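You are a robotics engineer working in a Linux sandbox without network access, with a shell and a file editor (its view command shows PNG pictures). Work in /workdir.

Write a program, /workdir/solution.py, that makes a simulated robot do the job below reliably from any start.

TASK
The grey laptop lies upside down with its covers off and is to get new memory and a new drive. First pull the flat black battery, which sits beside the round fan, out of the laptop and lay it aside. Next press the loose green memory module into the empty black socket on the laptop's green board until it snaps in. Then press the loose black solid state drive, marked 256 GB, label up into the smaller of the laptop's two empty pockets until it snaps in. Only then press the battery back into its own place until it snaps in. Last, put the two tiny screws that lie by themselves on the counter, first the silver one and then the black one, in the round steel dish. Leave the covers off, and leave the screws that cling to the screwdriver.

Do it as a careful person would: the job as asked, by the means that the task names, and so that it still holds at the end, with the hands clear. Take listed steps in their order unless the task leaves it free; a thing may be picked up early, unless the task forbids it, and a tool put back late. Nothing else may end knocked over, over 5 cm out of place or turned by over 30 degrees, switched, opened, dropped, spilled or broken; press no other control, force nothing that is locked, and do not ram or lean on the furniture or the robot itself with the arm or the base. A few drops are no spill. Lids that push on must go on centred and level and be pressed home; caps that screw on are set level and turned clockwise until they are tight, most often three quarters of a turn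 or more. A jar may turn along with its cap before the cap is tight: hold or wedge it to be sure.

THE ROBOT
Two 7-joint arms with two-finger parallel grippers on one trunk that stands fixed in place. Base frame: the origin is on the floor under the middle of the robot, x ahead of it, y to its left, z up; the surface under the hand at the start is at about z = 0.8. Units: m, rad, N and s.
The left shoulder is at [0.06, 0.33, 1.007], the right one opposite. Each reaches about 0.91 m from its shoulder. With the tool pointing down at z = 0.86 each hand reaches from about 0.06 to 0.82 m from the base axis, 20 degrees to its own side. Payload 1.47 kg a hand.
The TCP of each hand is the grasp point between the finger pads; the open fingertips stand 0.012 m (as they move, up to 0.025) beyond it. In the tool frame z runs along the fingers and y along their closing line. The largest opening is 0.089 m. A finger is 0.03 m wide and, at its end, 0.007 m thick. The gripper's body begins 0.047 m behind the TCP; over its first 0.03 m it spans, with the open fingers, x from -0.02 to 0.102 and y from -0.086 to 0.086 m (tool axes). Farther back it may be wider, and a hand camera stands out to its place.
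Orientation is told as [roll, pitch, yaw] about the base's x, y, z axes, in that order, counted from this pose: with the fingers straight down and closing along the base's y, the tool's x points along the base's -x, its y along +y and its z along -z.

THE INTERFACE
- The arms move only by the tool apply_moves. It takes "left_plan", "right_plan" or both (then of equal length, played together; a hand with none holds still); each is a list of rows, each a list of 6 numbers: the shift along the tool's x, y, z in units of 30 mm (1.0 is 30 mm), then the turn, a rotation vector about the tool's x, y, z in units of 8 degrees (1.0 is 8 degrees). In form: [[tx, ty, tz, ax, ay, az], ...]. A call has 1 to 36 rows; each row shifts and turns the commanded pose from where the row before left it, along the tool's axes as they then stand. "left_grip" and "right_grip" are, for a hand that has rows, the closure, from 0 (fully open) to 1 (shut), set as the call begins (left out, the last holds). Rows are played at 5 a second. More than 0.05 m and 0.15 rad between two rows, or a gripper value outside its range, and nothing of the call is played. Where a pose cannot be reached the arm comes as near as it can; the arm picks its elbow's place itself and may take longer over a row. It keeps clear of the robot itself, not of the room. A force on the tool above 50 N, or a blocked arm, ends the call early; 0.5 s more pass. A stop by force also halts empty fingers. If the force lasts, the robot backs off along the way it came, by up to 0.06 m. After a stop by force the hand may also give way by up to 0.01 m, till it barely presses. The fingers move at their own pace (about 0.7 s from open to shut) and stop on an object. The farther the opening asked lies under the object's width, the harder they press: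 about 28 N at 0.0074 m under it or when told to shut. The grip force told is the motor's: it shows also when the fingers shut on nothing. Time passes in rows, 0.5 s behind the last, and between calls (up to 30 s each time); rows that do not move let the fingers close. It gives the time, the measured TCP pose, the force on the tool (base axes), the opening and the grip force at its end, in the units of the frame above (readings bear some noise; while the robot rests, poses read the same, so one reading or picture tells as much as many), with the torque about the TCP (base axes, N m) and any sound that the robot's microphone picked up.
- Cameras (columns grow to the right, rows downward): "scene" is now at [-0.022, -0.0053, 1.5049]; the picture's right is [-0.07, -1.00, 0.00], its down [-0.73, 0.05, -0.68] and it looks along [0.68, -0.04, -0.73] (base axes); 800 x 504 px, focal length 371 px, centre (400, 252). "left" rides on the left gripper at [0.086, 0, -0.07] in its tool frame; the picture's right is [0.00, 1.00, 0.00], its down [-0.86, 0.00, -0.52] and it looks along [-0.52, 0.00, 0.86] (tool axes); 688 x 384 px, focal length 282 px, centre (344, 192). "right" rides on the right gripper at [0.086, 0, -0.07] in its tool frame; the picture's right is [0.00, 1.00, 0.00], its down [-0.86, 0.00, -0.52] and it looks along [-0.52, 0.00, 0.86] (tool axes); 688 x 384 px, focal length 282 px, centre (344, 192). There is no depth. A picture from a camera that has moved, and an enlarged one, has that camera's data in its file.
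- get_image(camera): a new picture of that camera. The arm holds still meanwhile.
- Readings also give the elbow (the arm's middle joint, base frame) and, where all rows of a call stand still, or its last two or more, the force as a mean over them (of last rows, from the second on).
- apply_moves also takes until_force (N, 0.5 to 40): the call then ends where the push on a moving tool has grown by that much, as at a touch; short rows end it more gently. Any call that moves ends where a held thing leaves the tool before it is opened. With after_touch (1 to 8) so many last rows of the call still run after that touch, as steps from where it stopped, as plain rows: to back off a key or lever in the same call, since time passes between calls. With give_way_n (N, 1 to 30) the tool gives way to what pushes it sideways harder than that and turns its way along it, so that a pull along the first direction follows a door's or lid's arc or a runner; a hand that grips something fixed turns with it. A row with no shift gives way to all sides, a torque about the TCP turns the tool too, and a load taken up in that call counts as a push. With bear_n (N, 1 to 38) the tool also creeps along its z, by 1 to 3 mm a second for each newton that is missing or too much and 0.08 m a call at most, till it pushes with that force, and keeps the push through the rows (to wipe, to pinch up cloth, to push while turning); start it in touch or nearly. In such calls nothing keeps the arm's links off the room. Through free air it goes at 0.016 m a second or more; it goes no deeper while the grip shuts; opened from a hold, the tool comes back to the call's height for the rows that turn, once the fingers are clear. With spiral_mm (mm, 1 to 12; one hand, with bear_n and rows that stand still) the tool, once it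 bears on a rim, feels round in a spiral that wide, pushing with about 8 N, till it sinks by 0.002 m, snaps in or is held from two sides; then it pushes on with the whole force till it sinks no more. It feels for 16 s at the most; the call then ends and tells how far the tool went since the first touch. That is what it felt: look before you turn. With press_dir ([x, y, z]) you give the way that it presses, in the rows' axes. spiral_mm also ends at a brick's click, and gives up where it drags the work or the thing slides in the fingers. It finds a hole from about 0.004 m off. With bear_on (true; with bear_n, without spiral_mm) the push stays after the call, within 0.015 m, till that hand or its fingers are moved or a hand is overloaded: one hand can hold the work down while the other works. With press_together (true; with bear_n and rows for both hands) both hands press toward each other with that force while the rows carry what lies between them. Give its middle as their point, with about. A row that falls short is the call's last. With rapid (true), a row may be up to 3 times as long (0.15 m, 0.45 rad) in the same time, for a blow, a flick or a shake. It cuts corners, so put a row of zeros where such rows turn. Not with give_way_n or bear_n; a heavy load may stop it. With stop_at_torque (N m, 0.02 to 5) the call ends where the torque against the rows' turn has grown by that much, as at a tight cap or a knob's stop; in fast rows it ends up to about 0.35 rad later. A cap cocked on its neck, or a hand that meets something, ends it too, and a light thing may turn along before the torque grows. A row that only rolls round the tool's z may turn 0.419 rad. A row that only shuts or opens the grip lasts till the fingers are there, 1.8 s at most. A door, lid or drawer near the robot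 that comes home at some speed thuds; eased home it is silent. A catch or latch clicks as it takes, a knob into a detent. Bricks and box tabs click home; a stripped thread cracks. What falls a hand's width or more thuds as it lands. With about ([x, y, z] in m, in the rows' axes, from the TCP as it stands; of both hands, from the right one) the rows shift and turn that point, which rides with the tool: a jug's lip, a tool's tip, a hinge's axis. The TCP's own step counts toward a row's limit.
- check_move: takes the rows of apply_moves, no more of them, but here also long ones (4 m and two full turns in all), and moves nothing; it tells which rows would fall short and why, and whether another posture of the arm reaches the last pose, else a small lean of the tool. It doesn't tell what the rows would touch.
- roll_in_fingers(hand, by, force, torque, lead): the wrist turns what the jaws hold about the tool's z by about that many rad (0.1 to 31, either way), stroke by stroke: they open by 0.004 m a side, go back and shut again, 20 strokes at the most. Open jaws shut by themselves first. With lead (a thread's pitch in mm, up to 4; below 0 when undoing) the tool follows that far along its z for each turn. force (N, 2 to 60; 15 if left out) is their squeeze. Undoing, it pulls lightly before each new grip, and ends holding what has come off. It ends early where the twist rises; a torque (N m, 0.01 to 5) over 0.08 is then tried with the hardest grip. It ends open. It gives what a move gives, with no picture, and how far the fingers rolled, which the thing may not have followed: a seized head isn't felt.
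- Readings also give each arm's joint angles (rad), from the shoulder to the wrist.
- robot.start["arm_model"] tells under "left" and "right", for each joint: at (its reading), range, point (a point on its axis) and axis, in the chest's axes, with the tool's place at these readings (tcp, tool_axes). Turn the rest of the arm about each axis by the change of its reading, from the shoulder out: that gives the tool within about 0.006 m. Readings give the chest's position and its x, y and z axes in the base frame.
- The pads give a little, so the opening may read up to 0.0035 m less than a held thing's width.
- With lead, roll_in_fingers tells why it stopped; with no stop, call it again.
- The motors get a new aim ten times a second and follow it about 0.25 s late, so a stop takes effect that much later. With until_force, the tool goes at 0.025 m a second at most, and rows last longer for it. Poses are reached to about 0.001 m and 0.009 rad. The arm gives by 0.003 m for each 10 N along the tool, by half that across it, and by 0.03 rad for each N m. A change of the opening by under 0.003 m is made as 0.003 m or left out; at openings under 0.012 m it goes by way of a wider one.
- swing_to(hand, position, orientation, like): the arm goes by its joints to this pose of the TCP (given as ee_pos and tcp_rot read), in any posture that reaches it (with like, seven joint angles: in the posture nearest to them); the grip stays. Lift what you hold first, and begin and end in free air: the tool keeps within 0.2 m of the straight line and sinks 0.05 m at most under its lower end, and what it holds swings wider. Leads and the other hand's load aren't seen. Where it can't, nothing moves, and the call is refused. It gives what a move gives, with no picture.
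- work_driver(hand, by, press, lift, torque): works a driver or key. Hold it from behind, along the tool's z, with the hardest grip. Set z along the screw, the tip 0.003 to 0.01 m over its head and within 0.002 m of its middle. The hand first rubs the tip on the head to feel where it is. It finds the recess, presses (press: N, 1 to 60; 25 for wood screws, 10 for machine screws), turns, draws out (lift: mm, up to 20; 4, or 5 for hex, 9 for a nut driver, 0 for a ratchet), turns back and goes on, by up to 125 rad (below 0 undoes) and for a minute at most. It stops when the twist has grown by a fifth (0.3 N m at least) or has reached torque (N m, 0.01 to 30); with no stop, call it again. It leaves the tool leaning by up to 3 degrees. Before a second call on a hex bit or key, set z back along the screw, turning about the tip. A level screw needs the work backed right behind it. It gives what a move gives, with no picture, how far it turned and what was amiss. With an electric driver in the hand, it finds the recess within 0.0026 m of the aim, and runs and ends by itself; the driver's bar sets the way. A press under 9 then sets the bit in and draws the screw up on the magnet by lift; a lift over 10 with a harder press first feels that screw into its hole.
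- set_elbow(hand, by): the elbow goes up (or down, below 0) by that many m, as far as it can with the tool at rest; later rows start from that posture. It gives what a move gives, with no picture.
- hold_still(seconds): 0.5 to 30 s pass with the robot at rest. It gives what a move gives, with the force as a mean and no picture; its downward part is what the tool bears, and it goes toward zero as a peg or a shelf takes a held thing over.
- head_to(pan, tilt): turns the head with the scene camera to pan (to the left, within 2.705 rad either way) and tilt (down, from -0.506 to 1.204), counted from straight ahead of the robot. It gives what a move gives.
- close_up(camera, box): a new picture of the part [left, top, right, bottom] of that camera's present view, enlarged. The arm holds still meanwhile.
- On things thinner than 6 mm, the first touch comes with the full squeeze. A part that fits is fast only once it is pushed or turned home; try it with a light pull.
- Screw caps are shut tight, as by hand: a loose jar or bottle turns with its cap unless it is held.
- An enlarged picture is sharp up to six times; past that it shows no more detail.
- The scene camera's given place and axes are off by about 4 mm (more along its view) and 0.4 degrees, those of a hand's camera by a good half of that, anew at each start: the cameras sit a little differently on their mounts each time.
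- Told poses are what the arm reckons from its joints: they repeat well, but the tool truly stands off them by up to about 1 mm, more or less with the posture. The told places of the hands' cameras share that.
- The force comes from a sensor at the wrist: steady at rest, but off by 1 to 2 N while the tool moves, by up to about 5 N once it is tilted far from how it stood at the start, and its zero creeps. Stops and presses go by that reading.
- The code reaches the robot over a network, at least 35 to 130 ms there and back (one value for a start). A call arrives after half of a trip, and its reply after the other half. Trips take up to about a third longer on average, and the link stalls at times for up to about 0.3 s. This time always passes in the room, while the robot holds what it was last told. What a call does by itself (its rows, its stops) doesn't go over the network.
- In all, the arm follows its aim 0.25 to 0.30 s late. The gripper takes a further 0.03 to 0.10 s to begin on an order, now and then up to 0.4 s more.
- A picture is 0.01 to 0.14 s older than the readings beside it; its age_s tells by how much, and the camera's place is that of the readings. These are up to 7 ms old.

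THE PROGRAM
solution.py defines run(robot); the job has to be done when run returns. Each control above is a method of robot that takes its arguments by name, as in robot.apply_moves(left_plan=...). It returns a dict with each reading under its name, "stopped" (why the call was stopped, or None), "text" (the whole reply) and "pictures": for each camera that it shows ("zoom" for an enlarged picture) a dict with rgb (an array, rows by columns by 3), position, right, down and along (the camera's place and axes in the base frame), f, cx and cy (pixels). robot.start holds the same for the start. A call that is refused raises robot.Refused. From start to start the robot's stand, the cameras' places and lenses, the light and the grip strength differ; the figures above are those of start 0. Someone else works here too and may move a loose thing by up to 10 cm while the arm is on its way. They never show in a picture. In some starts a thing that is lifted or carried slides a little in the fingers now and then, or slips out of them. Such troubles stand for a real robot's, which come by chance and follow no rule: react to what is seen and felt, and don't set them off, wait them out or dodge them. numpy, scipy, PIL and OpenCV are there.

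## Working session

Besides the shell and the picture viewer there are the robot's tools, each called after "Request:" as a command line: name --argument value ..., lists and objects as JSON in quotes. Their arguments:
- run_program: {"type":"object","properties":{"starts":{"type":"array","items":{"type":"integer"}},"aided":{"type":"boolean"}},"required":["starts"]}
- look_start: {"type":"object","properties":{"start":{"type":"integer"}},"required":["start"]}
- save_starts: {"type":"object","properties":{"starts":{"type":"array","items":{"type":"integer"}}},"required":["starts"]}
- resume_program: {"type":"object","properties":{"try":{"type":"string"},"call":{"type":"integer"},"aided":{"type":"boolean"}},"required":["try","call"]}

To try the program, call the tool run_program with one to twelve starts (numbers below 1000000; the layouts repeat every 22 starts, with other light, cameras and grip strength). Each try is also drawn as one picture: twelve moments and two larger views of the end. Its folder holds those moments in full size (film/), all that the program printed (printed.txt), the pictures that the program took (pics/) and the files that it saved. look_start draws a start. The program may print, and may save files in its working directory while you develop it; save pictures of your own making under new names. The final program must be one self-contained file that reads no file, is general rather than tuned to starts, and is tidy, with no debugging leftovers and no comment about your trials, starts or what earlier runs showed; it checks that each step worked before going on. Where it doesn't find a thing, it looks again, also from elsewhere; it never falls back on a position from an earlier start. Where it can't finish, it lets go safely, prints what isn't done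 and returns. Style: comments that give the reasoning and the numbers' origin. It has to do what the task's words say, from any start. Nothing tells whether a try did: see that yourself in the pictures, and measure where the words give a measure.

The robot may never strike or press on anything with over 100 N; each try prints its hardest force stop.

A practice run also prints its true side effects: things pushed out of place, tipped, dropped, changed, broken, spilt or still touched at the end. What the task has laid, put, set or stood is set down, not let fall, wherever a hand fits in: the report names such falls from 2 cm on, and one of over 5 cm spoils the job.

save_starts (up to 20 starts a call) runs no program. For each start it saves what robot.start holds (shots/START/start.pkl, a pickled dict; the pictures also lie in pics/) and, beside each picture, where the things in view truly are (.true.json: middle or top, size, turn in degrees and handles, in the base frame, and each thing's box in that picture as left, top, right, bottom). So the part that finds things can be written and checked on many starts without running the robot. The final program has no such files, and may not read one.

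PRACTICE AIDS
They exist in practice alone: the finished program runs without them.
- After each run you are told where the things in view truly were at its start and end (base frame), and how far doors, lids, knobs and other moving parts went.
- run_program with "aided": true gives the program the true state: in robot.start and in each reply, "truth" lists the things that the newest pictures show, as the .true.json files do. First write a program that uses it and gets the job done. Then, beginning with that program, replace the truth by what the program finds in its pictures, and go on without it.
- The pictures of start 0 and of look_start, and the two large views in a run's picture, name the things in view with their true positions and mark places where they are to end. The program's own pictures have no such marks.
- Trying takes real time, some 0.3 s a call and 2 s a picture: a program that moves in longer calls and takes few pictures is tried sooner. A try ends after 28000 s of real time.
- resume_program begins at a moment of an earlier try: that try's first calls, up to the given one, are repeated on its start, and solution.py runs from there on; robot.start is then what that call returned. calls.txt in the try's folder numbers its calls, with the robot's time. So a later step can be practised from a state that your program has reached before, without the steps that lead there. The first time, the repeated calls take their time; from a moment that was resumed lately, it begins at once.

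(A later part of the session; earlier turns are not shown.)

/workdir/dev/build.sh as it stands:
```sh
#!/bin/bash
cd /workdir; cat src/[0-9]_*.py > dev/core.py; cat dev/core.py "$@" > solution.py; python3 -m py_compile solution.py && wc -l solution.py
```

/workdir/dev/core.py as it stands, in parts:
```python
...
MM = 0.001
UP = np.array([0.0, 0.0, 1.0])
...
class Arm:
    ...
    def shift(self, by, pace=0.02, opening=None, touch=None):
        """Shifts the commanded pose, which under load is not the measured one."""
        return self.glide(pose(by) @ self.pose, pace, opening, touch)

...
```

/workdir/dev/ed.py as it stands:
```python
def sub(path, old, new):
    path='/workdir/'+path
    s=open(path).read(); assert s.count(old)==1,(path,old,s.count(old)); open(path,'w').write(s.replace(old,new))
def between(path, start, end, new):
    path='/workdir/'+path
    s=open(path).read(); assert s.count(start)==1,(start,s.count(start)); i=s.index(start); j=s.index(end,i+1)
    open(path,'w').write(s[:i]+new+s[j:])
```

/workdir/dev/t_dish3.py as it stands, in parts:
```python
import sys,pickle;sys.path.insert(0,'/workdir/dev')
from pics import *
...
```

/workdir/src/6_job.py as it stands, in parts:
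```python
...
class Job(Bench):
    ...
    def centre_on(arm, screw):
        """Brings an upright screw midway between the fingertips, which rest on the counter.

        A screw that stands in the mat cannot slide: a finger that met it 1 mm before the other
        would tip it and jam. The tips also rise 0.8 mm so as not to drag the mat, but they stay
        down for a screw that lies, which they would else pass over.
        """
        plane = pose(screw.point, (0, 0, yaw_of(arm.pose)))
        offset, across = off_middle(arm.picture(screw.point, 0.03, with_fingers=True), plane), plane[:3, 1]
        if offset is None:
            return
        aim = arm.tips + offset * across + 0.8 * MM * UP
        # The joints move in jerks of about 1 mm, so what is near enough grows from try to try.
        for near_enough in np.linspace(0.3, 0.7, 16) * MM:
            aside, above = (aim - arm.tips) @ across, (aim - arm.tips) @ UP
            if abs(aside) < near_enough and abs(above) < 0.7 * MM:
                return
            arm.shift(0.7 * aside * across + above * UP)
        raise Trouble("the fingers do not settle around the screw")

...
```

Request:
run_program --starts '[171,172,173,174,175,176,177,178,179,180]' --aided true

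```text
start 171: the program ran to its end; ended at 76 s after 65 calls; force stops 0; side effects: laptop screw was let fall 3 cm into its place; picture: runs/026_start171/film.png
truly, at the start (base frame, m): laptop middle [0.504, -0.023, 0.816], turned -85.0 degrees; steel parts dish middle [0.74, -0.12, 0.822], turned -90.0 degrees; eight gigabyte memory module middle [0.492, -0.302, 0.804], turned -99.0 degrees; cross-head screwdriver middle [0.421, -0.327, 0.81], turned -91.0 degrees; cooling fan middle [0.563, -0.152, 0.818], turned to -0.0 degrees (shut 0.0, open 360.0); swivel cap middle [0.419, -0.447, 0.81], turned to 0.0 degrees (shut 0.0, open 360.0); laptop battery middle [0.555, -0.061, 0.818], turned -85.0 degrees; laptop lid middle [0.503, -0.023, 0.805], turned to -0.0 degrees (shut 0.0, open 135.0); solid state drive middle [0.54, 0.29, 0.803], turned -90.0 degrees; anti-slip mat middle [0.557, -0.539, 0.801], its own corners [[0.417, 0.023, 0.801], [0.399, -1.097, 0.801], [0.697, -1.101, 0.801], [0.715, 0.018, 0.801]], 100% lying open
truly, at the end (base frame, m): laptop middle [0.504, -0.023, 0.816], turned -85.0 degrees; steel parts dish middle [0.74, -0.12, 0.822], turned -90.0 degrees; laptop screw middle [0.619, -0.287, 0.806], turned 124.0 degrees; rear right corner screw middle [0.624, -0.178, 0.822], turned -18.0 degrees; eight gigabyte memory module middle [0.492, -0.302, 0.804], turned -99.0 degrees; cooling fan middle [0.563, -0.152, 0.818], turned to -0.0 degrees (shut 0.0, open 360.0); cooling pad box middle [0.65, -0.32, 0.645], turned -91.0 degrees; cross-head screwdriver middle [0.421, -0.327, 0.81], turned -91.0 degrees; laptop battery middle [0.555, -0.061, 0.818], turned -85.0 degrees; anti-slip mat middle [0.557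, -0.539, 0.801], its own corners [[0.417, 0.023, 0.801], [0.399, -1.097, 0.801], [0.697, -1.101, 0.801], [0.715, 0.018, 0.801]], 100% lying open; adapter box middle [0.7, -0.13, 0.64], turned -87.0 degrees; laptop lid middle [0.503, -0.023, 0.805], turned to -0.0 degrees (shut 0.0, open 135.0); mouse box middle [0.64, -0.56, 0.635], turned -89.0 degrees; adapter box middle [0.748, 0.005, 0.655], turned -92.0 degrees; solid state drive middle [0.54, 0.29, 0.803], turned -90.0 degrees; disc tray middle [1.03, -0.307, 0.805], slid to 0.0 (shut 0.0, open 0.115)
truly, parts that move: cooling fan turns from 0 (shut) to 360 (open) degrees: -0 at the start, -0 to -0 on the way, -0 at the end; swivel cap turns from 0 (shut) to 360 (open) degrees: 0 at the start, 0 to 0 on the way, 0 at the end; laptop lid turns from 0 (shut) to 135 (open) degrees: -0 at the start, -0 to -0 on the way, -0 at the end; disc tray slides from 0 (shut) to 115 (open) mm: 0 at the start, 0 to 0 on the way, 0 at the end

start 172: the program ran to its end; ended at 112 s after 97 calls; force stops 0; side effects: none; picture: runs/026_start172/film.png
truly, at the start (base frame, m): laptop middle [0.504, -0.023, 0.816], turned -85.0 degrees; steel parts dish middle [0.74, -0.12, 0.822], turned -90.0 degrees; eight gigabyte memory module middle [0.492, -0.302, 0.804], turned -99.0 degrees; cross-head screwdriver middle [0.421, -0.327, 0.81], turned -91.0 degrees; cooling fan middle [0.563, -0.152, 0.818], turned to -0.0 degrees (shut 0.0, open 360.0); laptop battery middle [0.555, -0.061, 0.818], turned -85.0 degrees; swivel cap middle [0.419, -0.447, 0.81], turned to 0.0 degrees (shut 0.0, open 360.0); laptop lid middle [0.503, -0.023, 0.805], turned to -0.0 degrees (shut 0.0, open 135.0);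 solid state drive middle [0.54, 0.29, 0.803], turned -90.0 degrees; anti-slip mat middle [0.557, -0.539, 0.801], its own corners [[0.417, 0.023, 0.801], [0.399, -1.097, 0.801], [0.697, -1.101, 0.801], [0.715, 0.018, 0.801]], 100% lying open
truly, at the end (base frame, m): laptop middle [0.504, -0.023, 0.816], turned -85.0 degrees; steel parts dish middle [0.74, -0.12, 0.822], turned -90.0 degrees; laptop screw middle [0.62, -0.29, 0.806], turned -93.0 degrees; rear right corner screw middle [0.624, -0.178, 0.822], turned -18.0 degrees; eight gigabyte memory module middle [0.492, -0.302, 0.804], turned -99.0 degrees; cooling fan middle [0.563, -0.152, 0.818], turned to -0.0 degrees (shut 0.0, open 360.0); cooling pad box middle [0.65, -0.32, 0.645], turned -91.0 degrees; cross-head screwdriver middle [0.421, -0.327, 0.81], turned -91.0 degrees; laptop battery middle [0.555, -0.061, 0.818], turned -85.0 degrees; anti-slip mat middle [0.557, -0.539, 0.801], its own corners [[0.417, 0.023, 0.801], [0.399, -1.097, 0.801], [0.697, -1.101, 0.801], [0.715, 0.018, 0.801]], 100% lying open; adapter box middle [0.7, -0.13, 0.64], turned -87.0 degrees; laptop lid middle [0.503, -0.023, 0.805], turned to -0.0 degrees (shut 0.0, open 135.0); mouse box middle [0.64, -0.56, 0.635], turned -89.0 degrees; adapter box middle [0.748, 0.005, 0.655], turned -92.0 degrees; solid state drive middle [0.54, 0.29, 0.803], turned -90.0 degrees; disc tray middle [1.03, -0.307, 0.805], slid to 0.0 (shut 0.0, open 0.115)
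truly, parts that move: cooling fan turns from 0 (shut) to 360 (open) degrees: -0 at the start, -0 to -0 on the way, -0 at the end; swivel cap turns from 0 (shut) to 360 (open) degrees: 0 at the start, 0 to 0 on the way, 0 at the end; laptop lid turns from 0 (shut) to 135 (open) degrees: -0 at the start, -0 to -0 on the way, -0 at the end; disc tray slides from 0 (shut) to 115 (open) mm: 0 at the start, 0 to 0 on the way, 0 at the end

start 173: the program ran to its end; ended at 77 s after 70 calls; force stops 1, the hardest at 50 N; side effects: mat is still touched; picture: runs/026_start173/film.png
truly, at the start (base frame, m): laptop middle [0.504, -0.023, 0.816], turned -85.0 degrees; steel parts dish middle [0.74, -0.12, 0.822], turned -90.0 degrees; cross-head screwdriver middle [0.421, -0.327, 0.81], turned -91.0 degrees; eight gigabyte memory module middle [0.492, -0.302, 0.804], turned -99.0 degrees; laptop lid middle [0.503, -0.023, 0.805], turned to -0.0 degrees (shut 0.0, open 135.0); cooling fan middle [0.563, -0.152, 0.818], turned to -0.0 degrees (shut 0.0, open 360.0); swivel cap middle [0.419, -0.447, 0.81], turned to 0.0 degrees (shut 0.0, open 360.0); laptop battery middle [0.555, -0.061, 0.818], turned -85.0 degrees; solid state drive middle [0.54, 0.29, 0.803], turned -90.0 degrees; anti-slip mat middle [0.557, -0.539, 0.801], its own corners [[0.417, 0.023, 0.801], [0.399, -1.097, 0.801], [0.697, -1.101, 0.801], [0.715, 0.018, 0.801]], 100% lying open
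truly, at the end (base frame, m): laptop middle [0.504, -0.023, 0.816], turned -85.0 degrees; steel parts dish middle [0.74, -0.12, 0.822], turned -90.0 degrees; laptop screw middle [0.622, -0.291, 0.803], turned -92.0 degrees; rear right corner screw middle [0.624, -0.178, 0.822], turned -18.0 degrees; eight gigabyte memory module middle [0.492, -0.302, 0.804], turned -99.0 degrees; cooling fan middle [0.563, -0.152, 0.818], turned to -0.0 degrees (shut 0.0, open 360.0); cooling pad box middle [0.65, -0.32, 0.645], turned -91.0 degrees; cross-head screwdriver middle [0.421, -0.327, 0.81], turned -91.0 degrees; laptop battery middle [0.555, -0.061, 0.818], turned -85.0 degrees; anti-slip mat middle [0.557, -0.539, 0.801], its own corners [[0.417, 0.023, 0.801], [0.399, -1.097, 0.801], [0.697, -1.101, 0.801], [0.715, 0.018, 0.801]], 100% lying open; adapter box middle [0.7, -0.13, 0.64], turned -87.0 degrees; laptop lid middle [0.503, -0.023, 0.805], turned to -0.0 degrees (shut 0.0, open 135.0); mouse box middle [0.64, -0.56, 0.635], turned -89.0 degrees; adapter box middle [0.748, 0.005, 0.655], turned -92.0 degrees; solid state drive middle [0.54, 0.29, 0.803], turned -90.0 degrees; disc tray middle [1.03, -0.307, 0.805], slid to 0.0 (shut 0.0, open 0.115)
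truly, parts that move: laptop lid turns from 0 (shut) to 135 (open) degrees: -0 at the start, -0 to -0 on the way, -0 at the end; cooling fan turns from 0 (shut) to 360 (open) degrees: -0 at the start, -0 to -0 on the way, -0 at the end; swivel cap turns from 0 (shut) to 360 (open) degrees: 0 at the start, 0 to 0 on the way, 0 at the end; disc tray slides from 0 (shut) to 115 (open) mm: 0 at the start, 0 to 0 on the way, 0 at the end

start 174: the program ran to its end; ended at 75 s after 57 calls; force stops 0; side effects: screw loose is still touched; picture: runs/026_start174/film.png
truly, at the start (base frame, m): laptop middle [0.504, -0.023, 0.816], turned -85.0 degrees; steel parts dish middle [0.74, -0.12, 0.822], turned -90.0 degrees; laptop lid middle [0.503, -0.023, 0.805], turned to -0.0 degrees (shut 0.0, open 135.0); laptop battery middle [0.555, -0.061, 0.818], turned -85.0 degrees; solid state drive middle [0.54, 0.29, 0.803], turned -90.0 degrees; cross-head screwdriver middle [0.421, -0.327, 0.81], turned -91.0 degrees; eight gigabyte memory module middle [0.492, -0.302, 0.804], turned -99.0 degrees; cooling fan middle [0.563, -0.152, 0.818], turned to -0.0 degrees (shut 0.0, open 360.0); swivel cap middle [0.419, -0.447, 0.81], turned to 0.0 degrees (shut 0.0, open 360.0)
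truly, at the end (base frame, m): laptop middle [0.504, -0.023, 0.816], turned -85.0 degrees; steel parts dish middle [0.74, -0.12, 0.822], turned -90.0 degrees; laptop screw middle [0.618, -0.282, 0.803], turned -108.0 degrees; rear right corner screw middle [0.624, -0.178, 0.822], turned -18.0 degrees; eight gigabyte memory module middle [0.492, -0.302, 0.804], turned -99.0 degrees; cooling fan middle [0.563, -0.152, 0.818], turned to -0.0 degrees (shut 0.0, open 360.0); cooling pad box middle [0.65, -0.32, 0.645], turned -91.0 degrees; cross-head screwdriver middle [0.421, -0.327, 0.81], turned -91.0 degrees; laptop battery middle [0.555, -0.061, 0.818], turned -85.0 degrees; swivel cap middle [0.419, -0.447, 0.81], turned to 0.0 degrees (shut 0.0, open 360.0); anti-slip mat middle [0.557, -0.539, 0.801], its own corners [[0.417, 0.023, 0.801], [0.399, -1.097, 0.801], [0.697, -1.101, 0.801], [0.715, 0.018, 0.801]], 100% lying open; adapter box middle [0.7, -0.13, 0.64], turned -87.0 degrees; laptop lid middle [0.503, -0.023, 0.805], turned to -0.0 degrees (shut 0.0, open 135.0); mouse box middle [0.64, -0.56, 0.635], turned -89.0 degrees; adapter box middle [0.748, 0.005, 0.655], turned -92.0 degrees; solid state drive middle [0.54, 0.29, 0.803], turned -90.0 degrees
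truly, parts that move: laptop lid turns from 0 (shut) to 135 (open) degrees: -0 at the start, -0 to -0 on the way, -0 at the end; cooling fan turns from 0 (shut) to 360 (open) degrees: -0 at the start, -0 to -0 on the way, -0 at the end; swivel cap turns from 0 (shut) to 360 (open) degrees: 0 at the start, 0 to 0 on the way, 0 at the end; disc tray slides from 0 (shut) to 115 (open) mm: 0 at the start, 0 to 0 on the way, 0 at the end

start 175: the program ran to its end; ended at 70 s after 57 calls; force stops 0; side effects: mat is still touched; picture: runs/026_start175/film.png
truly, at the start (base frame, m): laptop middle [0.504, -0.023, 0.816], turned -85.0 degrees; steel parts dish middle [0.74, -0.12, 0.822], turned -90.0 degrees; cross-head screwdriver middle [0.421, -0.327, 0.81], turned -91.0 degrees; eight gigabyte memory module middle [0.492, -0.302, 0.804], turned -99.0 degrees; cooling fan middle [0.563, -0.152, 0.818], turned to -0.0 degrees (shut 0.0, open 360.0); swivel cap middle [0.419, -0.447, 0.81], turned to 0.0 degrees (shut 0.0, open 360.0); laptop battery middle [0.555, -0.061, 0.818], turned -85.0 degrees; laptop lid middle [0.503, -0.023, 0.805], turned to -0.0 degrees (shut 0.0, open 135.0); solid state drive middle [0.54, 0.29, 0.803], turned -90.0 degrees; anti-slip mat middle [0.557, -0.539, 0.801], its own corners [[0.417, 0.023, 0.801], [0.399, -1.097, 0.801], [0.697, -1.101, 0.801], [0.715, 0.018, 0.801]], 100% lying open
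truly, at the end (base frame, m): laptop middle [0.504, -0.023, 0.816], turned -85.0 degrees; steel parts dish middle [0.74, -0.12, 0.822], turned -90.0 degrees; laptop screw middle [0.604, -0.285, 0.802], turned -85.0 degrees; rear right corner screw middle [0.624, -0.178, 0.822], turned -18.0 degrees; eight gigabyte memory module middle [0.492, -0.302, 0.804], turned -99.0 degrees; cooling fan middle [0.563, -0.152, 0.818], turned to 0.0 degrees (shut 0.0, open 360.0); cooling pad box middle [0.65, -0.32, 0.645], turned -91.0 degrees; cross-head screwdriver middle [0.421, -0.327, 0.81], turned -91.0 degrees; laptop battery middle [0.555, -0.061, 0.818], turned -85.0 degrees; anti-slip mat middle [0.557, -0.539, 0.801], its own corners [[0.417, 0.023, 0.801], [0.399, -1.097, 0.801], [0.697, -1.101, 0.801], [0.715, 0.018, 0.801]], 100% lying open; adapter box middle [0.7, -0.13, 0.64], turned -87.0 degrees; eject pin middle [0.448, 0.632, 0.8], turned -55.0 degrees; laptop lid middle [0.503, -0.023, 0.805], turned to -0.0 degrees (shut 0.0, open 135.0); mouse box middle [0.64, -0.56, 0.635], turned -89.0 degrees; adapter box middle [0.748, 0.005, 0.655], turned -92.0 degrees; solid state drive middle [0.54, 0.29, 0.803], turned -90.0 degrees
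truly, parts that move: cooling fan turns from 0 (shut) to 360 (open) degrees: -0 at the start, -0 to -0 on the way, 0 at the end; swivel cap turns from 0 (shut) to 360 (open) degrees: 0 at the start, 0 to 0 on the way, 0 at the end; laptop lid turns from 0 (shut) to 135 (open) degrees: -0 at the start, -0 to -0 on the way, -0 at the end; kitchen scale tare button slides from 0 (shut) to 2 (open) mm: -0 at the start, -0 to -0 on the way, -0 at the end; disc tray slides from 0 (shut) to 115 (open) mm: 0 at the start, 0 to 0 on the way, 0 at the end

start 176: the program ran to its end; ended at 84 s after 76 calls; force stops 0; side effects: none; picture: runs/026_start176/film.png
truly, at the start (base frame, m): laptop middle [0.454, 0.027, 0.816], turned -85.0 degrees; steel parts dish middle [0.69, -0.07, 0.822], turned -90.0 degrees; cooling fan middle [0.513, -0.102, 0.818], turned to -0.0 degrees (shut 0.0, open 360.0); eight gigabyte memory module middle [0.442, -0.252, 0.804], turned -99.0 degrees; laptop lid middle [0.453, 0.027, 0.805], turned to -0.0 degrees (shut 0.0, open 135.0); cross-head screwdriver middle [0.371, -0.277, 0.81], turned -91.0 degrees; laptop battery middle [0.505, -0.011, 0.818], turned -85.0 degrees; solid state drive middle [0.49, 0.34, 0.803], turned -90.0 degrees; swivel cap middle [0.369, -0.397, 0.81], turned to 0.0 degrees (shut 0.0, open 360.0)
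truly, at the end (base frame, m): laptop middle [0.454, 0.027, 0.816], turned -85.0 degrees; steel parts dish middle [0.69, -0.07, 0.822], turned -90.0 degrees; laptop screw middle [0.577, -0.241, 0.804], turned -79.0 degrees; rear right corner screw middle [0.574, -0.128, 0.822], turned -18.0 degrees; eight gigabyte memory module middle [0.442, -0.252, 0.804], turned -99.0 degrees; cooling fan middle [0.513, -0.102, 0.818], turned to -0.0 degrees (shut 0.0, open 360.0); cooling pad box middle [0.6, -0.27, 0.645], turned -91.0 degrees; cross-head screwdriver middle [0.371, -0.277, 0.81], turned -91.0 degrees; laptop battery middle [0.505, -0.011, 0.818], turned -85.0 degrees; swivel cap middle [0.369, -0.397, 0.81], turned to 0.0 degrees (shut 0.0, open 360.0); anti-slip mat middle [0.507, -0.489, 0.801], its own corners [[0.367, 0.073, 0.801], [0.349, -1.047, 0.801], [0.647, -1.051, 0.801], [0.665, 0.068, 0.801]], 100% lying open; adapter box middle [0.65, -0.08, 0.64], turned -87.0 degrees; laptop lid middle [0.453, 0.027, 0.805], turned to -0.0 degrees (shut 0.0, open 135.0); mouse box middle [0.59, -0.51, 0.635], turned -89.0 degrees; solid state drive middle [0.49, 0.34, 0.803], turned -90.0 degrees; adapter box middle [0.698, 0.055, 0.655], turned -92.0 degrees
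truly, parts that move: cooling fan turns from 0 (shut) to 360 (open) degrees: -0 at the start, -0 to -0 on the way, -0 at the end; laptop lid turns from 0 (shut) to 135 (open) degrees: -0 at the start, -0 to -0 on the way, -0 at the end; swivel cap turns from 0 (shut) to 360 (open) degrees: 0 at the start, 0 to 0 on the way, 0 at the end; disc tray slides from 0 (shut) to 115 (open) mm: 0 at the start, 0 to 0 on the way, 0 at the end

start 177: the program ran to its end; ended at 78 s after 63 calls; force stops 0; side effects: screw loose was dropped, not set down; laptop screw was let fall 7 cm into its place; picture: runs/026_start177/film.png
truly, at the start (base frame, m): laptop middle [0.504, 0.027, 0.816], turned -85.0 degrees; steel parts dish middle [0.74, -0.07, 0.822], turned -90.0 degrees; cooling fan middle [0.563, -0.102, 0.818], turned to -0.0 degrees (shut 0.0, open 360.0); eight gigabyte memory module middle [0.492, -0.252, 0.804], turned -99.0 degrees; laptop lid middle [0.503, 0.027, 0.805], turned to -0.0 degrees (shut 0.0, open 135.0); cross-head screwdriver middle [0.421, -0.277, 0.81], turned -91.0 degrees; laptop battery middle [0.555, -0.011, 0.818], turned -85.0 degrees; swivel cap middle [0.419, -0.397, 0.81], turned to 0.0 degrees (shut 0.0, open 360.0); solid state drive middle [0.54, 0.34, 0.803], turned -90.0 degrees
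truly, at the end (base frame, m): laptop middle [0.504, 0.027, 0.816], turned -85.0 degrees; steel parts dish middle [0.74, -0.07, 0.822], turned -90.0 degrees; laptop screw middle [0.602, -0.237, 0.804], turned 26.0 degrees; rear right corner screw middle [0.624, -0.128, 0.822], turned -18.0 degrees; eight gigabyte memory module middle [0.492, -0.252, 0.804], turned -99.0 degrees; cooling fan middle [0.563, -0.102, 0.818], turned to -0.0 degrees (shut 0.0, open 360.0); cooling pad box middle [0.65, -0.27, 0.645], turned -91.0 degrees; cross-head screwdriver middle [0.421, -0.277, 0.81], turned -91.0 degrees; laptop battery middle [0.555, -0.011, 0.818], turned -85.0 degrees; swivel cap middle [0.419, -0.397, 0.81], turned to 0.0 degrees (shut 0.0, open 360.0); anti-slip mat middle [0.557, -0.489, 0.801], its own corners [[0.417, 0.073, 0.801], [0.399, -1.047, 0.801], [0.697, -1.051, 0.801], [0.715, 0.068, 0.801]], 100% lying open; adapter box middle [0.7, -0.08, 0.64], turned -87.0 degrees; eject pin middle [0.448, 0.682, 0.8], turned -55.0 degrees; laptop lid middle [0.503, 0.027, 0.805], turned to -0.0 degrees (shut 0.0, open 135.0); mouse box middle [0.64, -0.51, 0.635], turned -89.0 degrees; adapter box middle [0.748, 0.055, 0.655], turned -92.0 degrees
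truly, parts that move: cooling fan turns from 0 (shut) to 360 (open) degrees: -0 at the start, -0 to -0 on the way, -0 at the end; laptop lid turns from 0 (shut) to 135 (open) degrees: -0 at the start, -0 to -0 on the way, -0 at the end; swivel cap turns from 0 (shut) to 360 (open) degrees: 0 at the start, 0 to 0 on the way, 0 at the end; disc tray slides from 0 (shut) to 115 (open) mm: 0 at the start, 0 to 0 on the way, 0 at the end

start 178: the program ran to its end; ended at 65 s after 53 calls; force stops 1, the hardest at 50 N; side effects: mat is still touched; picture: runs/026_start178/film.png
truly, at the start (base frame, m): laptop middle [0.504, -0.023, 0.816], turned -85.0 degrees; steel parts dish middle [0.74, -0.12, 0.822], turned -90.0 degrees; cooling fan middle [0.563, -0.152, 0.818], turned to -0.0 degrees (shut 0.0, open 360.0); laptop lid middle [0.503, -0.023, 0.805], turned to -0.0 degrees (shut 0.0, open 135.0); laptop battery middle [0.555, -0.061, 0.818], turned -85.0 degrees; eight gigabyte memory module middle [0.492, -0.302, 0.804], turned -99.0 degrees; cross-head screwdriver middle [0.421, -0.327, 0.81], turned -91.0 degrees; solid state drive middle [0.54, 0.29, 0.803], turned -90.0 degrees; swivel cap middle [0.419, -0.447, 0.81], turned to 0.0 degrees (shut 0.0, open 360.0)
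truly, at the end (base frame, m): laptop middle [0.504, -0.023, 0.816], turned -85.0 degrees; steel parts dish middle [0.74, -0.12, 0.822], turned -90.0 degrees; laptop screw middle [0.62, -0.29, 0.803], turned -92.0 degrees; rear right corner screw middle [0.624, -0.178, 0.822], turned -18.0 degrees; eight gigabyte memory module middle [0.492, -0.302, 0.804], turned -99.0 degrees; cooling fan middle [0.563, -0.152, 0.818], turned to -0.0 degrees (shut 0.0, open 360.0); cooling pad box middle [0.65, -0.32, 0.645], turned -91.0 degrees; cross-head screwdriver middle [0.421, -0.327, 0.81], turned -91.0 degrees; laptop battery middle [0.555, -0.061, 0.818], turned -85.0 degrees; swivel cap middle [0.419, -0.447, 0.81], turned to 0.0 degrees (shut 0.0, open 360.0); anti-slip mat middle [0.557, -0.539, 0.801], its own corners [[0.417, 0.023, 0.801], [0.399, -1.097, 0.801], [0.697, -1.101, 0.801], [0.715, 0.018, 0.801]], 100% lying open; eject pin middle [0.448, 0.632, 0.8], turned -55.0 degrees; adapter box middle [0.7, -0.13, 0.64], turned -87.0 degrees; laptop lid middle [0.503, -0.023, 0.805], turned to -0.0 degrees (shut 0.0, open 135.0); mouse box middle [0.64, -0.56, 0.635], turned -89.0 degrees; adapter box middle [0.748, 0.005, 0.655], turned -92.0 degrees
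truly, parts that move: cooling fan turns from 0 (shut) to 360 (open) degrees: -0 at the start, -0 to -0 on the way, -0 at the end; laptop lid turns from 0 (shut) to 135 (open) degrees: -0 at the start, -0 to -0 on the way, -0 at the end; swivel cap turns from 0 (shut) to 360 (open) degrees: 0 at the start, 0 to 0 on the way, 0 at the end; disc tray slides from 0 (shut) to 115 (open) mm: 0 at the start, 0 to 0 on the way, 0 at the end

start 179: the program ran to its end; ended at 52 s after 38 calls; force stops 2, the hardest at 50 N; side effects: none; picture: runs/026_start179/film.png
truly, at the start (base frame, m): laptop middle [0.454, 0.027, 0.816], turned -85.0 degrees; steel parts dish middle [0.69, -0.07, 0.822], turned -90.0 degrees; eight gigabyte memory module middle [0.442, -0.252, 0.804], turned -99.0 degrees; cross-head screwdriver middle [0.371, -0.277, 0.81], turned -91.0 degrees; cooling fan middle [0.513, -0.102, 0.818], turned to -0.0 degrees (shut 0.0, open 360.0); solid state drive middle [0.49, 0.34, 0.803], turned -90.0 degrees; swivel cap middle [0.369, -0.397, 0.81], turned to 0.0 degrees (shut 0.0, open 360.0); laptop battery middle [0.505, -0.011, 0.818], turned -85.0 degrees; laptop lid middle [0.453, 0.027, 0.805], turned to -0.0 degrees (shut 0.0, open 135.0); anti-slip mat middle [0.507, -0.489, 0.801], its own corners [[0.367, 0.073, 0.801], [0.349, -1.047, 0.801], [0.647, -1.051, 0.801], [0.665, 0.068, 0.801]], 100% lying open
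truly, at the end (base frame, m): laptop middle [0.454, 0.027, 0.816], turned -85.0 degrees; steel parts dish middle [0.69, -0.07, 0.822], turned -90.0 degrees; laptop screw middle [0.571, -0.24, 0.804], turned -94.0 degrees; rear right corner screw middle [0.574, -0.128, 0.822], turned -18.0 degrees; eight gigabyte memory module middle [0.442, -0.252, 0.804], turned -99.0 degrees; cooling fan middle [0.513, -0.102, 0.818], turned to -0.0 degrees (shut 0.0, open 360.0); cooling pad box middle [0.6, -0.27, 0.645], turned -91.0 degrees; cross-head screwdriver middle [0.371, -0.277, 0.81], turned -91.0 degrees; laptop battery middle [0.505, -0.011, 0.818], turned -85.0 degrees; swivel cap middle [0.369, -0.397, 0.81], turned to 0.0 degrees (shut 0.0, open 360.0); anti-slip mat middle [0.507, -0.489, 0.801], its own corners [[0.367, 0.073, 0.801], [0.349, -1.047, 0.801], [0.647, -1.051, 0.801], [0.665, 0.068, 0.801]], 100% lying open; adapter box middle [0.65, -0.08, 0.64], turned -87.0 degrees; laptop lid middle [0.453, 0.027, 0.805], turned to -0.0 degrees (shut 0.0, open 135.0); mouse box middle [0.59, -0.51, 0.635], turned -89.0 degrees; solid state drive middle [0.49, 0.34, 0.803], turned -90.0 degrees; adapter box middle [0.698, 0.055, 0.655], turned -92.0 degrees
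truly, parts that move: cooling fan turns from 0 (shut) to 360 (open) degrees: -0 at the start, -0 to -0 on the way, -0 at the end; swivel cap turns from 0 (shut) to 360 (open) degrees: 0 at the start, 0 to 0 on the way, 0 at the end; laptop lid turns from 0 (shut) to 135 (open) degrees: -0 at the start, -0 to -0 on the way, -0 at the end; disc tray slides from 0 (shut) to 115 (open) mm: 0 at the start, 0 to 0 on the way, 0 at the end

start 180: the program ran to its end; ended at 45 s after 33 calls; force stops 0; side effects: mat is still touched; picture: runs/026_start180/film.png
truly, at the start (base frame, m): laptop middle [0.504, 0.027, 0.816], turned -85.0 degrees; steel parts dish middle [0.74, -0.07, 0.822], turned -90.0 degrees; cross-head screwdriver middle [0.421, -0.277, 0.81], turned -91.0 degrees; eight gigabyte memory module middle [0.492, -0.252, 0.804], turned -99.0 degrees; solid state drive middle [0.54, 0.34, 0.803], turned -90.0 degrees; swivel cap middle [0.419, -0.397, 0.81], turned to 0.0 degrees (shut 0.0, open 360.0); cooling fan middle [0.563, -0.102, 0.818], turned to -0.0 degrees (shut 0.0, open 360.0); laptop lid middle [0.503, 0.027, 0.805], turned to -0.0 degrees (shut 0.0, open 135.0); laptop battery middle [0.555, -0.011, 0.818], turned -85.0 degrees; anti-slip mat middle [0.557, -0.489, 0.801], its own corners [[0.417, 0.073, 0.801], [0.399, -1.047, 0.801], [0.697, -1.051, 0.801], [0.715, 0.068, 0.801]], 100% lying open
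truly, at the end (base frame, m): laptop middle [0.504, 0.027, 0.816], turned -85.0 degrees; steel parts dish middle [0.74, -0.07, 0.822], turned -90.0 degrees; laptop screw middle [0.606, -0.246, 0.802], turned -77.0 degrees; rear right corner screw middle [0.624, -0.128, 0.822], turned -18.0 degrees; eight gigabyte memory module middle [0.492, -0.252, 0.804], turned -99.0 degrees; cooling fan middle [0.563, -0.102, 0.818], turned to -0.0 degrees (shut 0.0, open 360.0); cooling pad box middle [0.65, -0.27, 0.645], turned -91.0 degrees; cross-head screwdriver middle [0.421, -0.277, 0.81], turned -91.0 degrees; laptop battery middle [0.555, -0.011, 0.818], turned -85.0 degrees; anti-slip mat middle [0.557, -0.489, 0.801], its own corners [[0.417, 0.073, 0.801], [0.399, -1.046, 0.801], [0.697, -1.051, 0.801], [0.715, 0.068, 0.801]], 100% lying open; adapter box middle [0.7, -0.08, 0.64], turned -87.0 degrees; laptop lid middle [0.503, 0.027, 0.805], turned to -0.0 degrees (shut 0.0, open 135.0); mouse box middle [0.64, -0.51, 0.635], turned -89.0 degrees; adapter box middle [0.748, 0.055, 0.655], turned -92.0 degrees; solid state drive middle [0.54, 0.34, 0.803], turned -90.0 degrees; disc tray middle [1.03, -0.257, 0.805], slid to 0.0 (shut 0.0, open 0.115)
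truly, parts that move: swivel cap turns from 0 (shut) to 360 (open) degrees: 0 at the start, 0 to 0 on the way, 0 at the end; cooling fan turns from 0 (shut) to 360 (open) degrees: -0 at the start, -0 to -0 on the way, -0 at the end; laptop lid turns from 0 (shut) to 135 (open) degrees: -0 at the start, -0 to -0 on the way, -0 at the end; disc tray slides from 0 (shut) to 115 (open) mm: 0 at the start, 0 to 0 on the way, 0 at the end
```

```bash
cd /workdir && for d in runs/026_*; do grep '^R ' $d/log.txt | sed "s/^R/${d##*start}/; s/touch//; s/ res/ /"; done
```

```text
171 k0 n1 +0.25 827.1 h+0.0 dz+0.0 tgt0.0 w4.6 g26 Fz0.2 ,, -> 0
171 k1 n1 -0.25 826.9 h+0.0 dz-0.1 tgt3.3 w4.6 g26 Fz0.3 ,, -> 1
171 k2 n11 -0.09 827.1 h+1.1 dz+0.1 tgt0.0 w4.6 g26 Fz0.1 ,, -> 7
171 k3 n3 +0.34 826.9 h+1.2 dz-0.1 tgt3.3 w4.6 g26 Fz0.1 ,, -> 2
171 k4 n5 -0.08 827.1 h+2.1 dz+1.4 tgt0.0 w0.0 g22 Fz2.9 ,, -> 142
172 k0 n2 +0.08 827.6 h-0.1 dz-0.1 tgt3.3 w4.4 g26 Fz-0.1 ,, -> 1
172 k1 n2 -0.20 827.4 h+0.0 dz+0.0 tgt0.0 w4.4 g26 Fz0.1 ,, -> 1
172 k2 n3 -0.29 827.3 h+1.1 dz+0.1 tgt3.3 w4.4 g26 Fz0.2 ,, -> 0
172 k3 n2 +0.21 827.2 h+1.1 dz+0.0 tgt0.0 w4.4 g27 Fz-0.2 ,, -> 2
172 k4 n3 +0.21 827.4 h+2.0 dz+0.1 tgt3.3 w4.4 g25 Fz-0.4 ,, -> 1
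172 k5 n3 +0.28 827.5 h+1.9 dz+0.0 tgt0.0 w4.4 g26 Fz0.0 ,, -> 0
172 k6 n3 +0.17 827.3 h+2.5 dz+0.1 tgt3.3 w4.4 g26 Fz0.0 ,, -> 1
172 k7 n3 +0.31 827.3 h+2.3 dz-0.2 tgt0.0 w4.4 g27 Fz-0.3 ,, -> 1
173 k0 n5 +0.16 828.1 h-0.2 dz+0.2 tgt3.3 w4.3 g26 Fz0.2 ,, -> 0
173 k1 n1 +0.25 828.3 h+0.0 dz-0.7 tgt0.0 w4.3 g26 Fz-0.2 ,, -> 0
173 k2 n2 -0.28 827.9 h+1.1 dz+0.0 tgt3.3 w4.3 g26 Fz-0.3 ,, -> 2
173 k3 n10 +0.10 827.8 h+1.2 dz+0.0 tgt0.0 w4.3 g26 Fz-0.2 ,, -> 6
173 k4 n7 +0.29 828.0 h+2.1 dz+1.6 tgt3.3 w2.9 g0 Fz1.5 ,STOP50, -> 0
174 k0 n1 +0.20 827.7 h+0.0 dz+0.0 tgt0.0 w4.5 g26 Fz0.2 ,, -> 0
174 k1 n1 -0.15 827.9 h+0.0 dz+0.0 tgt3.3 w4.5 g26 Fz0.2 ,, -> 0
174 k2 n2 -0.12 827.7 h+1.1 dz+0.0 tgt0.0 w4.5 g26 Fz0.3 ,, -> 5
174 k3 n3 +0.06 827.9 h+1.1 dz+0.0 tgt3.3 w4.5 g26 Fz-0.1 ,, -> 3
174 k4 n3 +0.34 827.8 h+2.2 dz+1.6 tgt0.0 w0.0 g22 Fz3.7 ,, -> 1
175 k0 n1 -0.10 828.0 h+0.0 dz+0.0 tgt3.3 w4.4 g26 Fz0.2 ,, -> 1
175 k1 n1 +0.20 827.8 h+0.0 dz-0.1 tgt0.0 w4.4 g26 Fz0.1 ,, -> 1
175 k2 n3 -0.17 827.9 h+1.1 dz+0.0 tgt3.3 w4.4 g26 Fz0.0 ,, -> 2
175 k3 n2 -0.10 827.8 h+1.1 dz+0.0 tgt0.0 w4.4 g27 Fz-0.1 ,, -> 7
175 k4 n3 +0.28 827.9 h+2.3 dz+0.4 tgt3.3 w4.1 g0 Fz2.2 ,, -> 80
176 k0 n5 -0.35 827.1 h+0.0 dz-0.1 tgt0.0 w4.4 g26 Fz-0.4 ,, -> 0
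176 k1 n2 +0.30 827.0 h+0.2 dz-0.1 tgt3.3 w4.4 g26 Fz-0.3 ,, -> 1
176 k2 n1 +nan 827.0 h+0.0 dz-0.2 tgt0.0 w4.4 g26 Fz-0.2 ,, -> 0
176 k3 n12 +0.57 827.1 h+1.8 dz-0.3 tgt3.3 w4.4 g26 Fz-0.6 ,, -> 0
176 k4 n3 +0.22 827.1 h+2.0 dz+1.5 tgt0.0 w0.0 g22 Fz3.4 ,, -> 81
177 k0 n3 +0.35 827.5 h+0.0 dz+0.0 tgt0.0 w4.3 g26 Fz0.5 ,, -> 1
177 k1 n1 +0.05 827.3 h+0.0 dz-0.1 tgt3.3 w4.3 g26 Fz0.1 ,, -> 1
177 k2 n3 +0.06 827.4 h+1.1 dz+0.1 tgt0.0 w4.3 g26 Fz0.1 ,, -> 0
177 k3 n7 -0.45 827.3 h+1.3 dz+0.0 tgt3.3 w4.3 g26 Fz-0.1 ,, -> 0
177 k4 n5 +0.39 827.4 h+2.1 dz+1.6 tgt0.0 w0.0 g23 Fz3.1 ,, -> 80
178 k0 n5 +0.14 827.8 h+0.1 dz+0.0 tgt3.3 w4.5 g26 Fz0.0 ,, -> 1
178 k1 n2 -0.19 827.9 h-0.1 dz-0.1 tgt0.0 w4.5 g26 Fz0.1 ,, -> 1
178 k2 n13 +0.35 827.8 h+1.8 dz+1.3 tgt3.3 w3.2 g0 Fz-0.4 ,STOP50, -> 0
179 k0 n6 -0.23 827.0 h+0.0 dz-0.3 tgt0.0 w4.4 g26 Fz0.7 ,, -> 0
179 k1 n1 -0.05 827.2 h+0.0 dz-0.1 tgt3.3 w4.4 g26 Fz-0.1 ,, -> 1
179 k2 n4 -0.29 827.2 h+1.9 dz+1.7 tgt0.0 w0.0 g23 Fz0.7 ,STOP50,STOP50 -> 11
180 k0 n1 +0.20 827.7 h+0.0 dz+0.0 tgt3.3 w4.3 g26 Fz0.2 ,, -> 1
180 k1 n1 +0.00 827.8 h+0.0 dz+0.1 tgt0.0 w4.3 g26 Fz0.1 ,, -> 4
180 k2 n4 -0.28 827.8 h+1.1 dz+0.1 tgt3.3 w4.3 g26 Fz0.2 ,, -> 80
```

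```bash
cd /workdir && cat > /tmp/e.py <<'E'
import sys; sys.path.insert(0,'/workdir/dev')
from ed import *
p='src/6_job.py'
sub(p,'''        would tip it and jam. The tips also rise 0.8 mm so as not to drag the mat, but they stay
        down for a screw that lies, which they would else pass over.
''','''        would tip it and jam. The tips stay down, for 1.5 mm higher they may ride over its head.
''')
sub(p,"aim = arm.tips + offset * across + 0.8 * MM * UP","aim = arm.tips + offset * across")
sub(p,'''            if abs(aside) < near_enough and abs(above) < 0.7 * MM:
                return
            arm.shift(0.7 * aside * across + above * UP)
''','''            if max(abs(aside), abs(above)) < near_enough:
                return
            arm.shift(0.7 * (aside * across + above * UP))
''')
E
python3 /tmp/e.py; dev/build.sh dev/hook.py; cp -r src backup/src_v5
for d in runs/02[45]_*; do awk '/> pinch/{f++} f==1' $d/log.txt | grep -E "^  #[0-9]+ l n" | awk '/ U /{u=1} u' | head -18 | sed -E 's/.* F \[[^,]*, [^,]*, ([^]]*)\] w ([0-9.]+).*/\2/' | awk '$1<12{print NR-2":"$1; exit}'; done | tr '\n' ' '
```

```text
1407 solution.py
1:2.5 2:2.4 10:2.3 5:2.3 1:2.2 0:2.5 1:2.4 1:2.4 0:2.4 6:2.4 4:2.4 1:2.4 1:2.4 1:2.4 1:2.1 1:2.2 3:2.4 4:2.3 3:2.4 1:2.4 2:2.5 2:2.3 2:2.3 7:2.4 
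```

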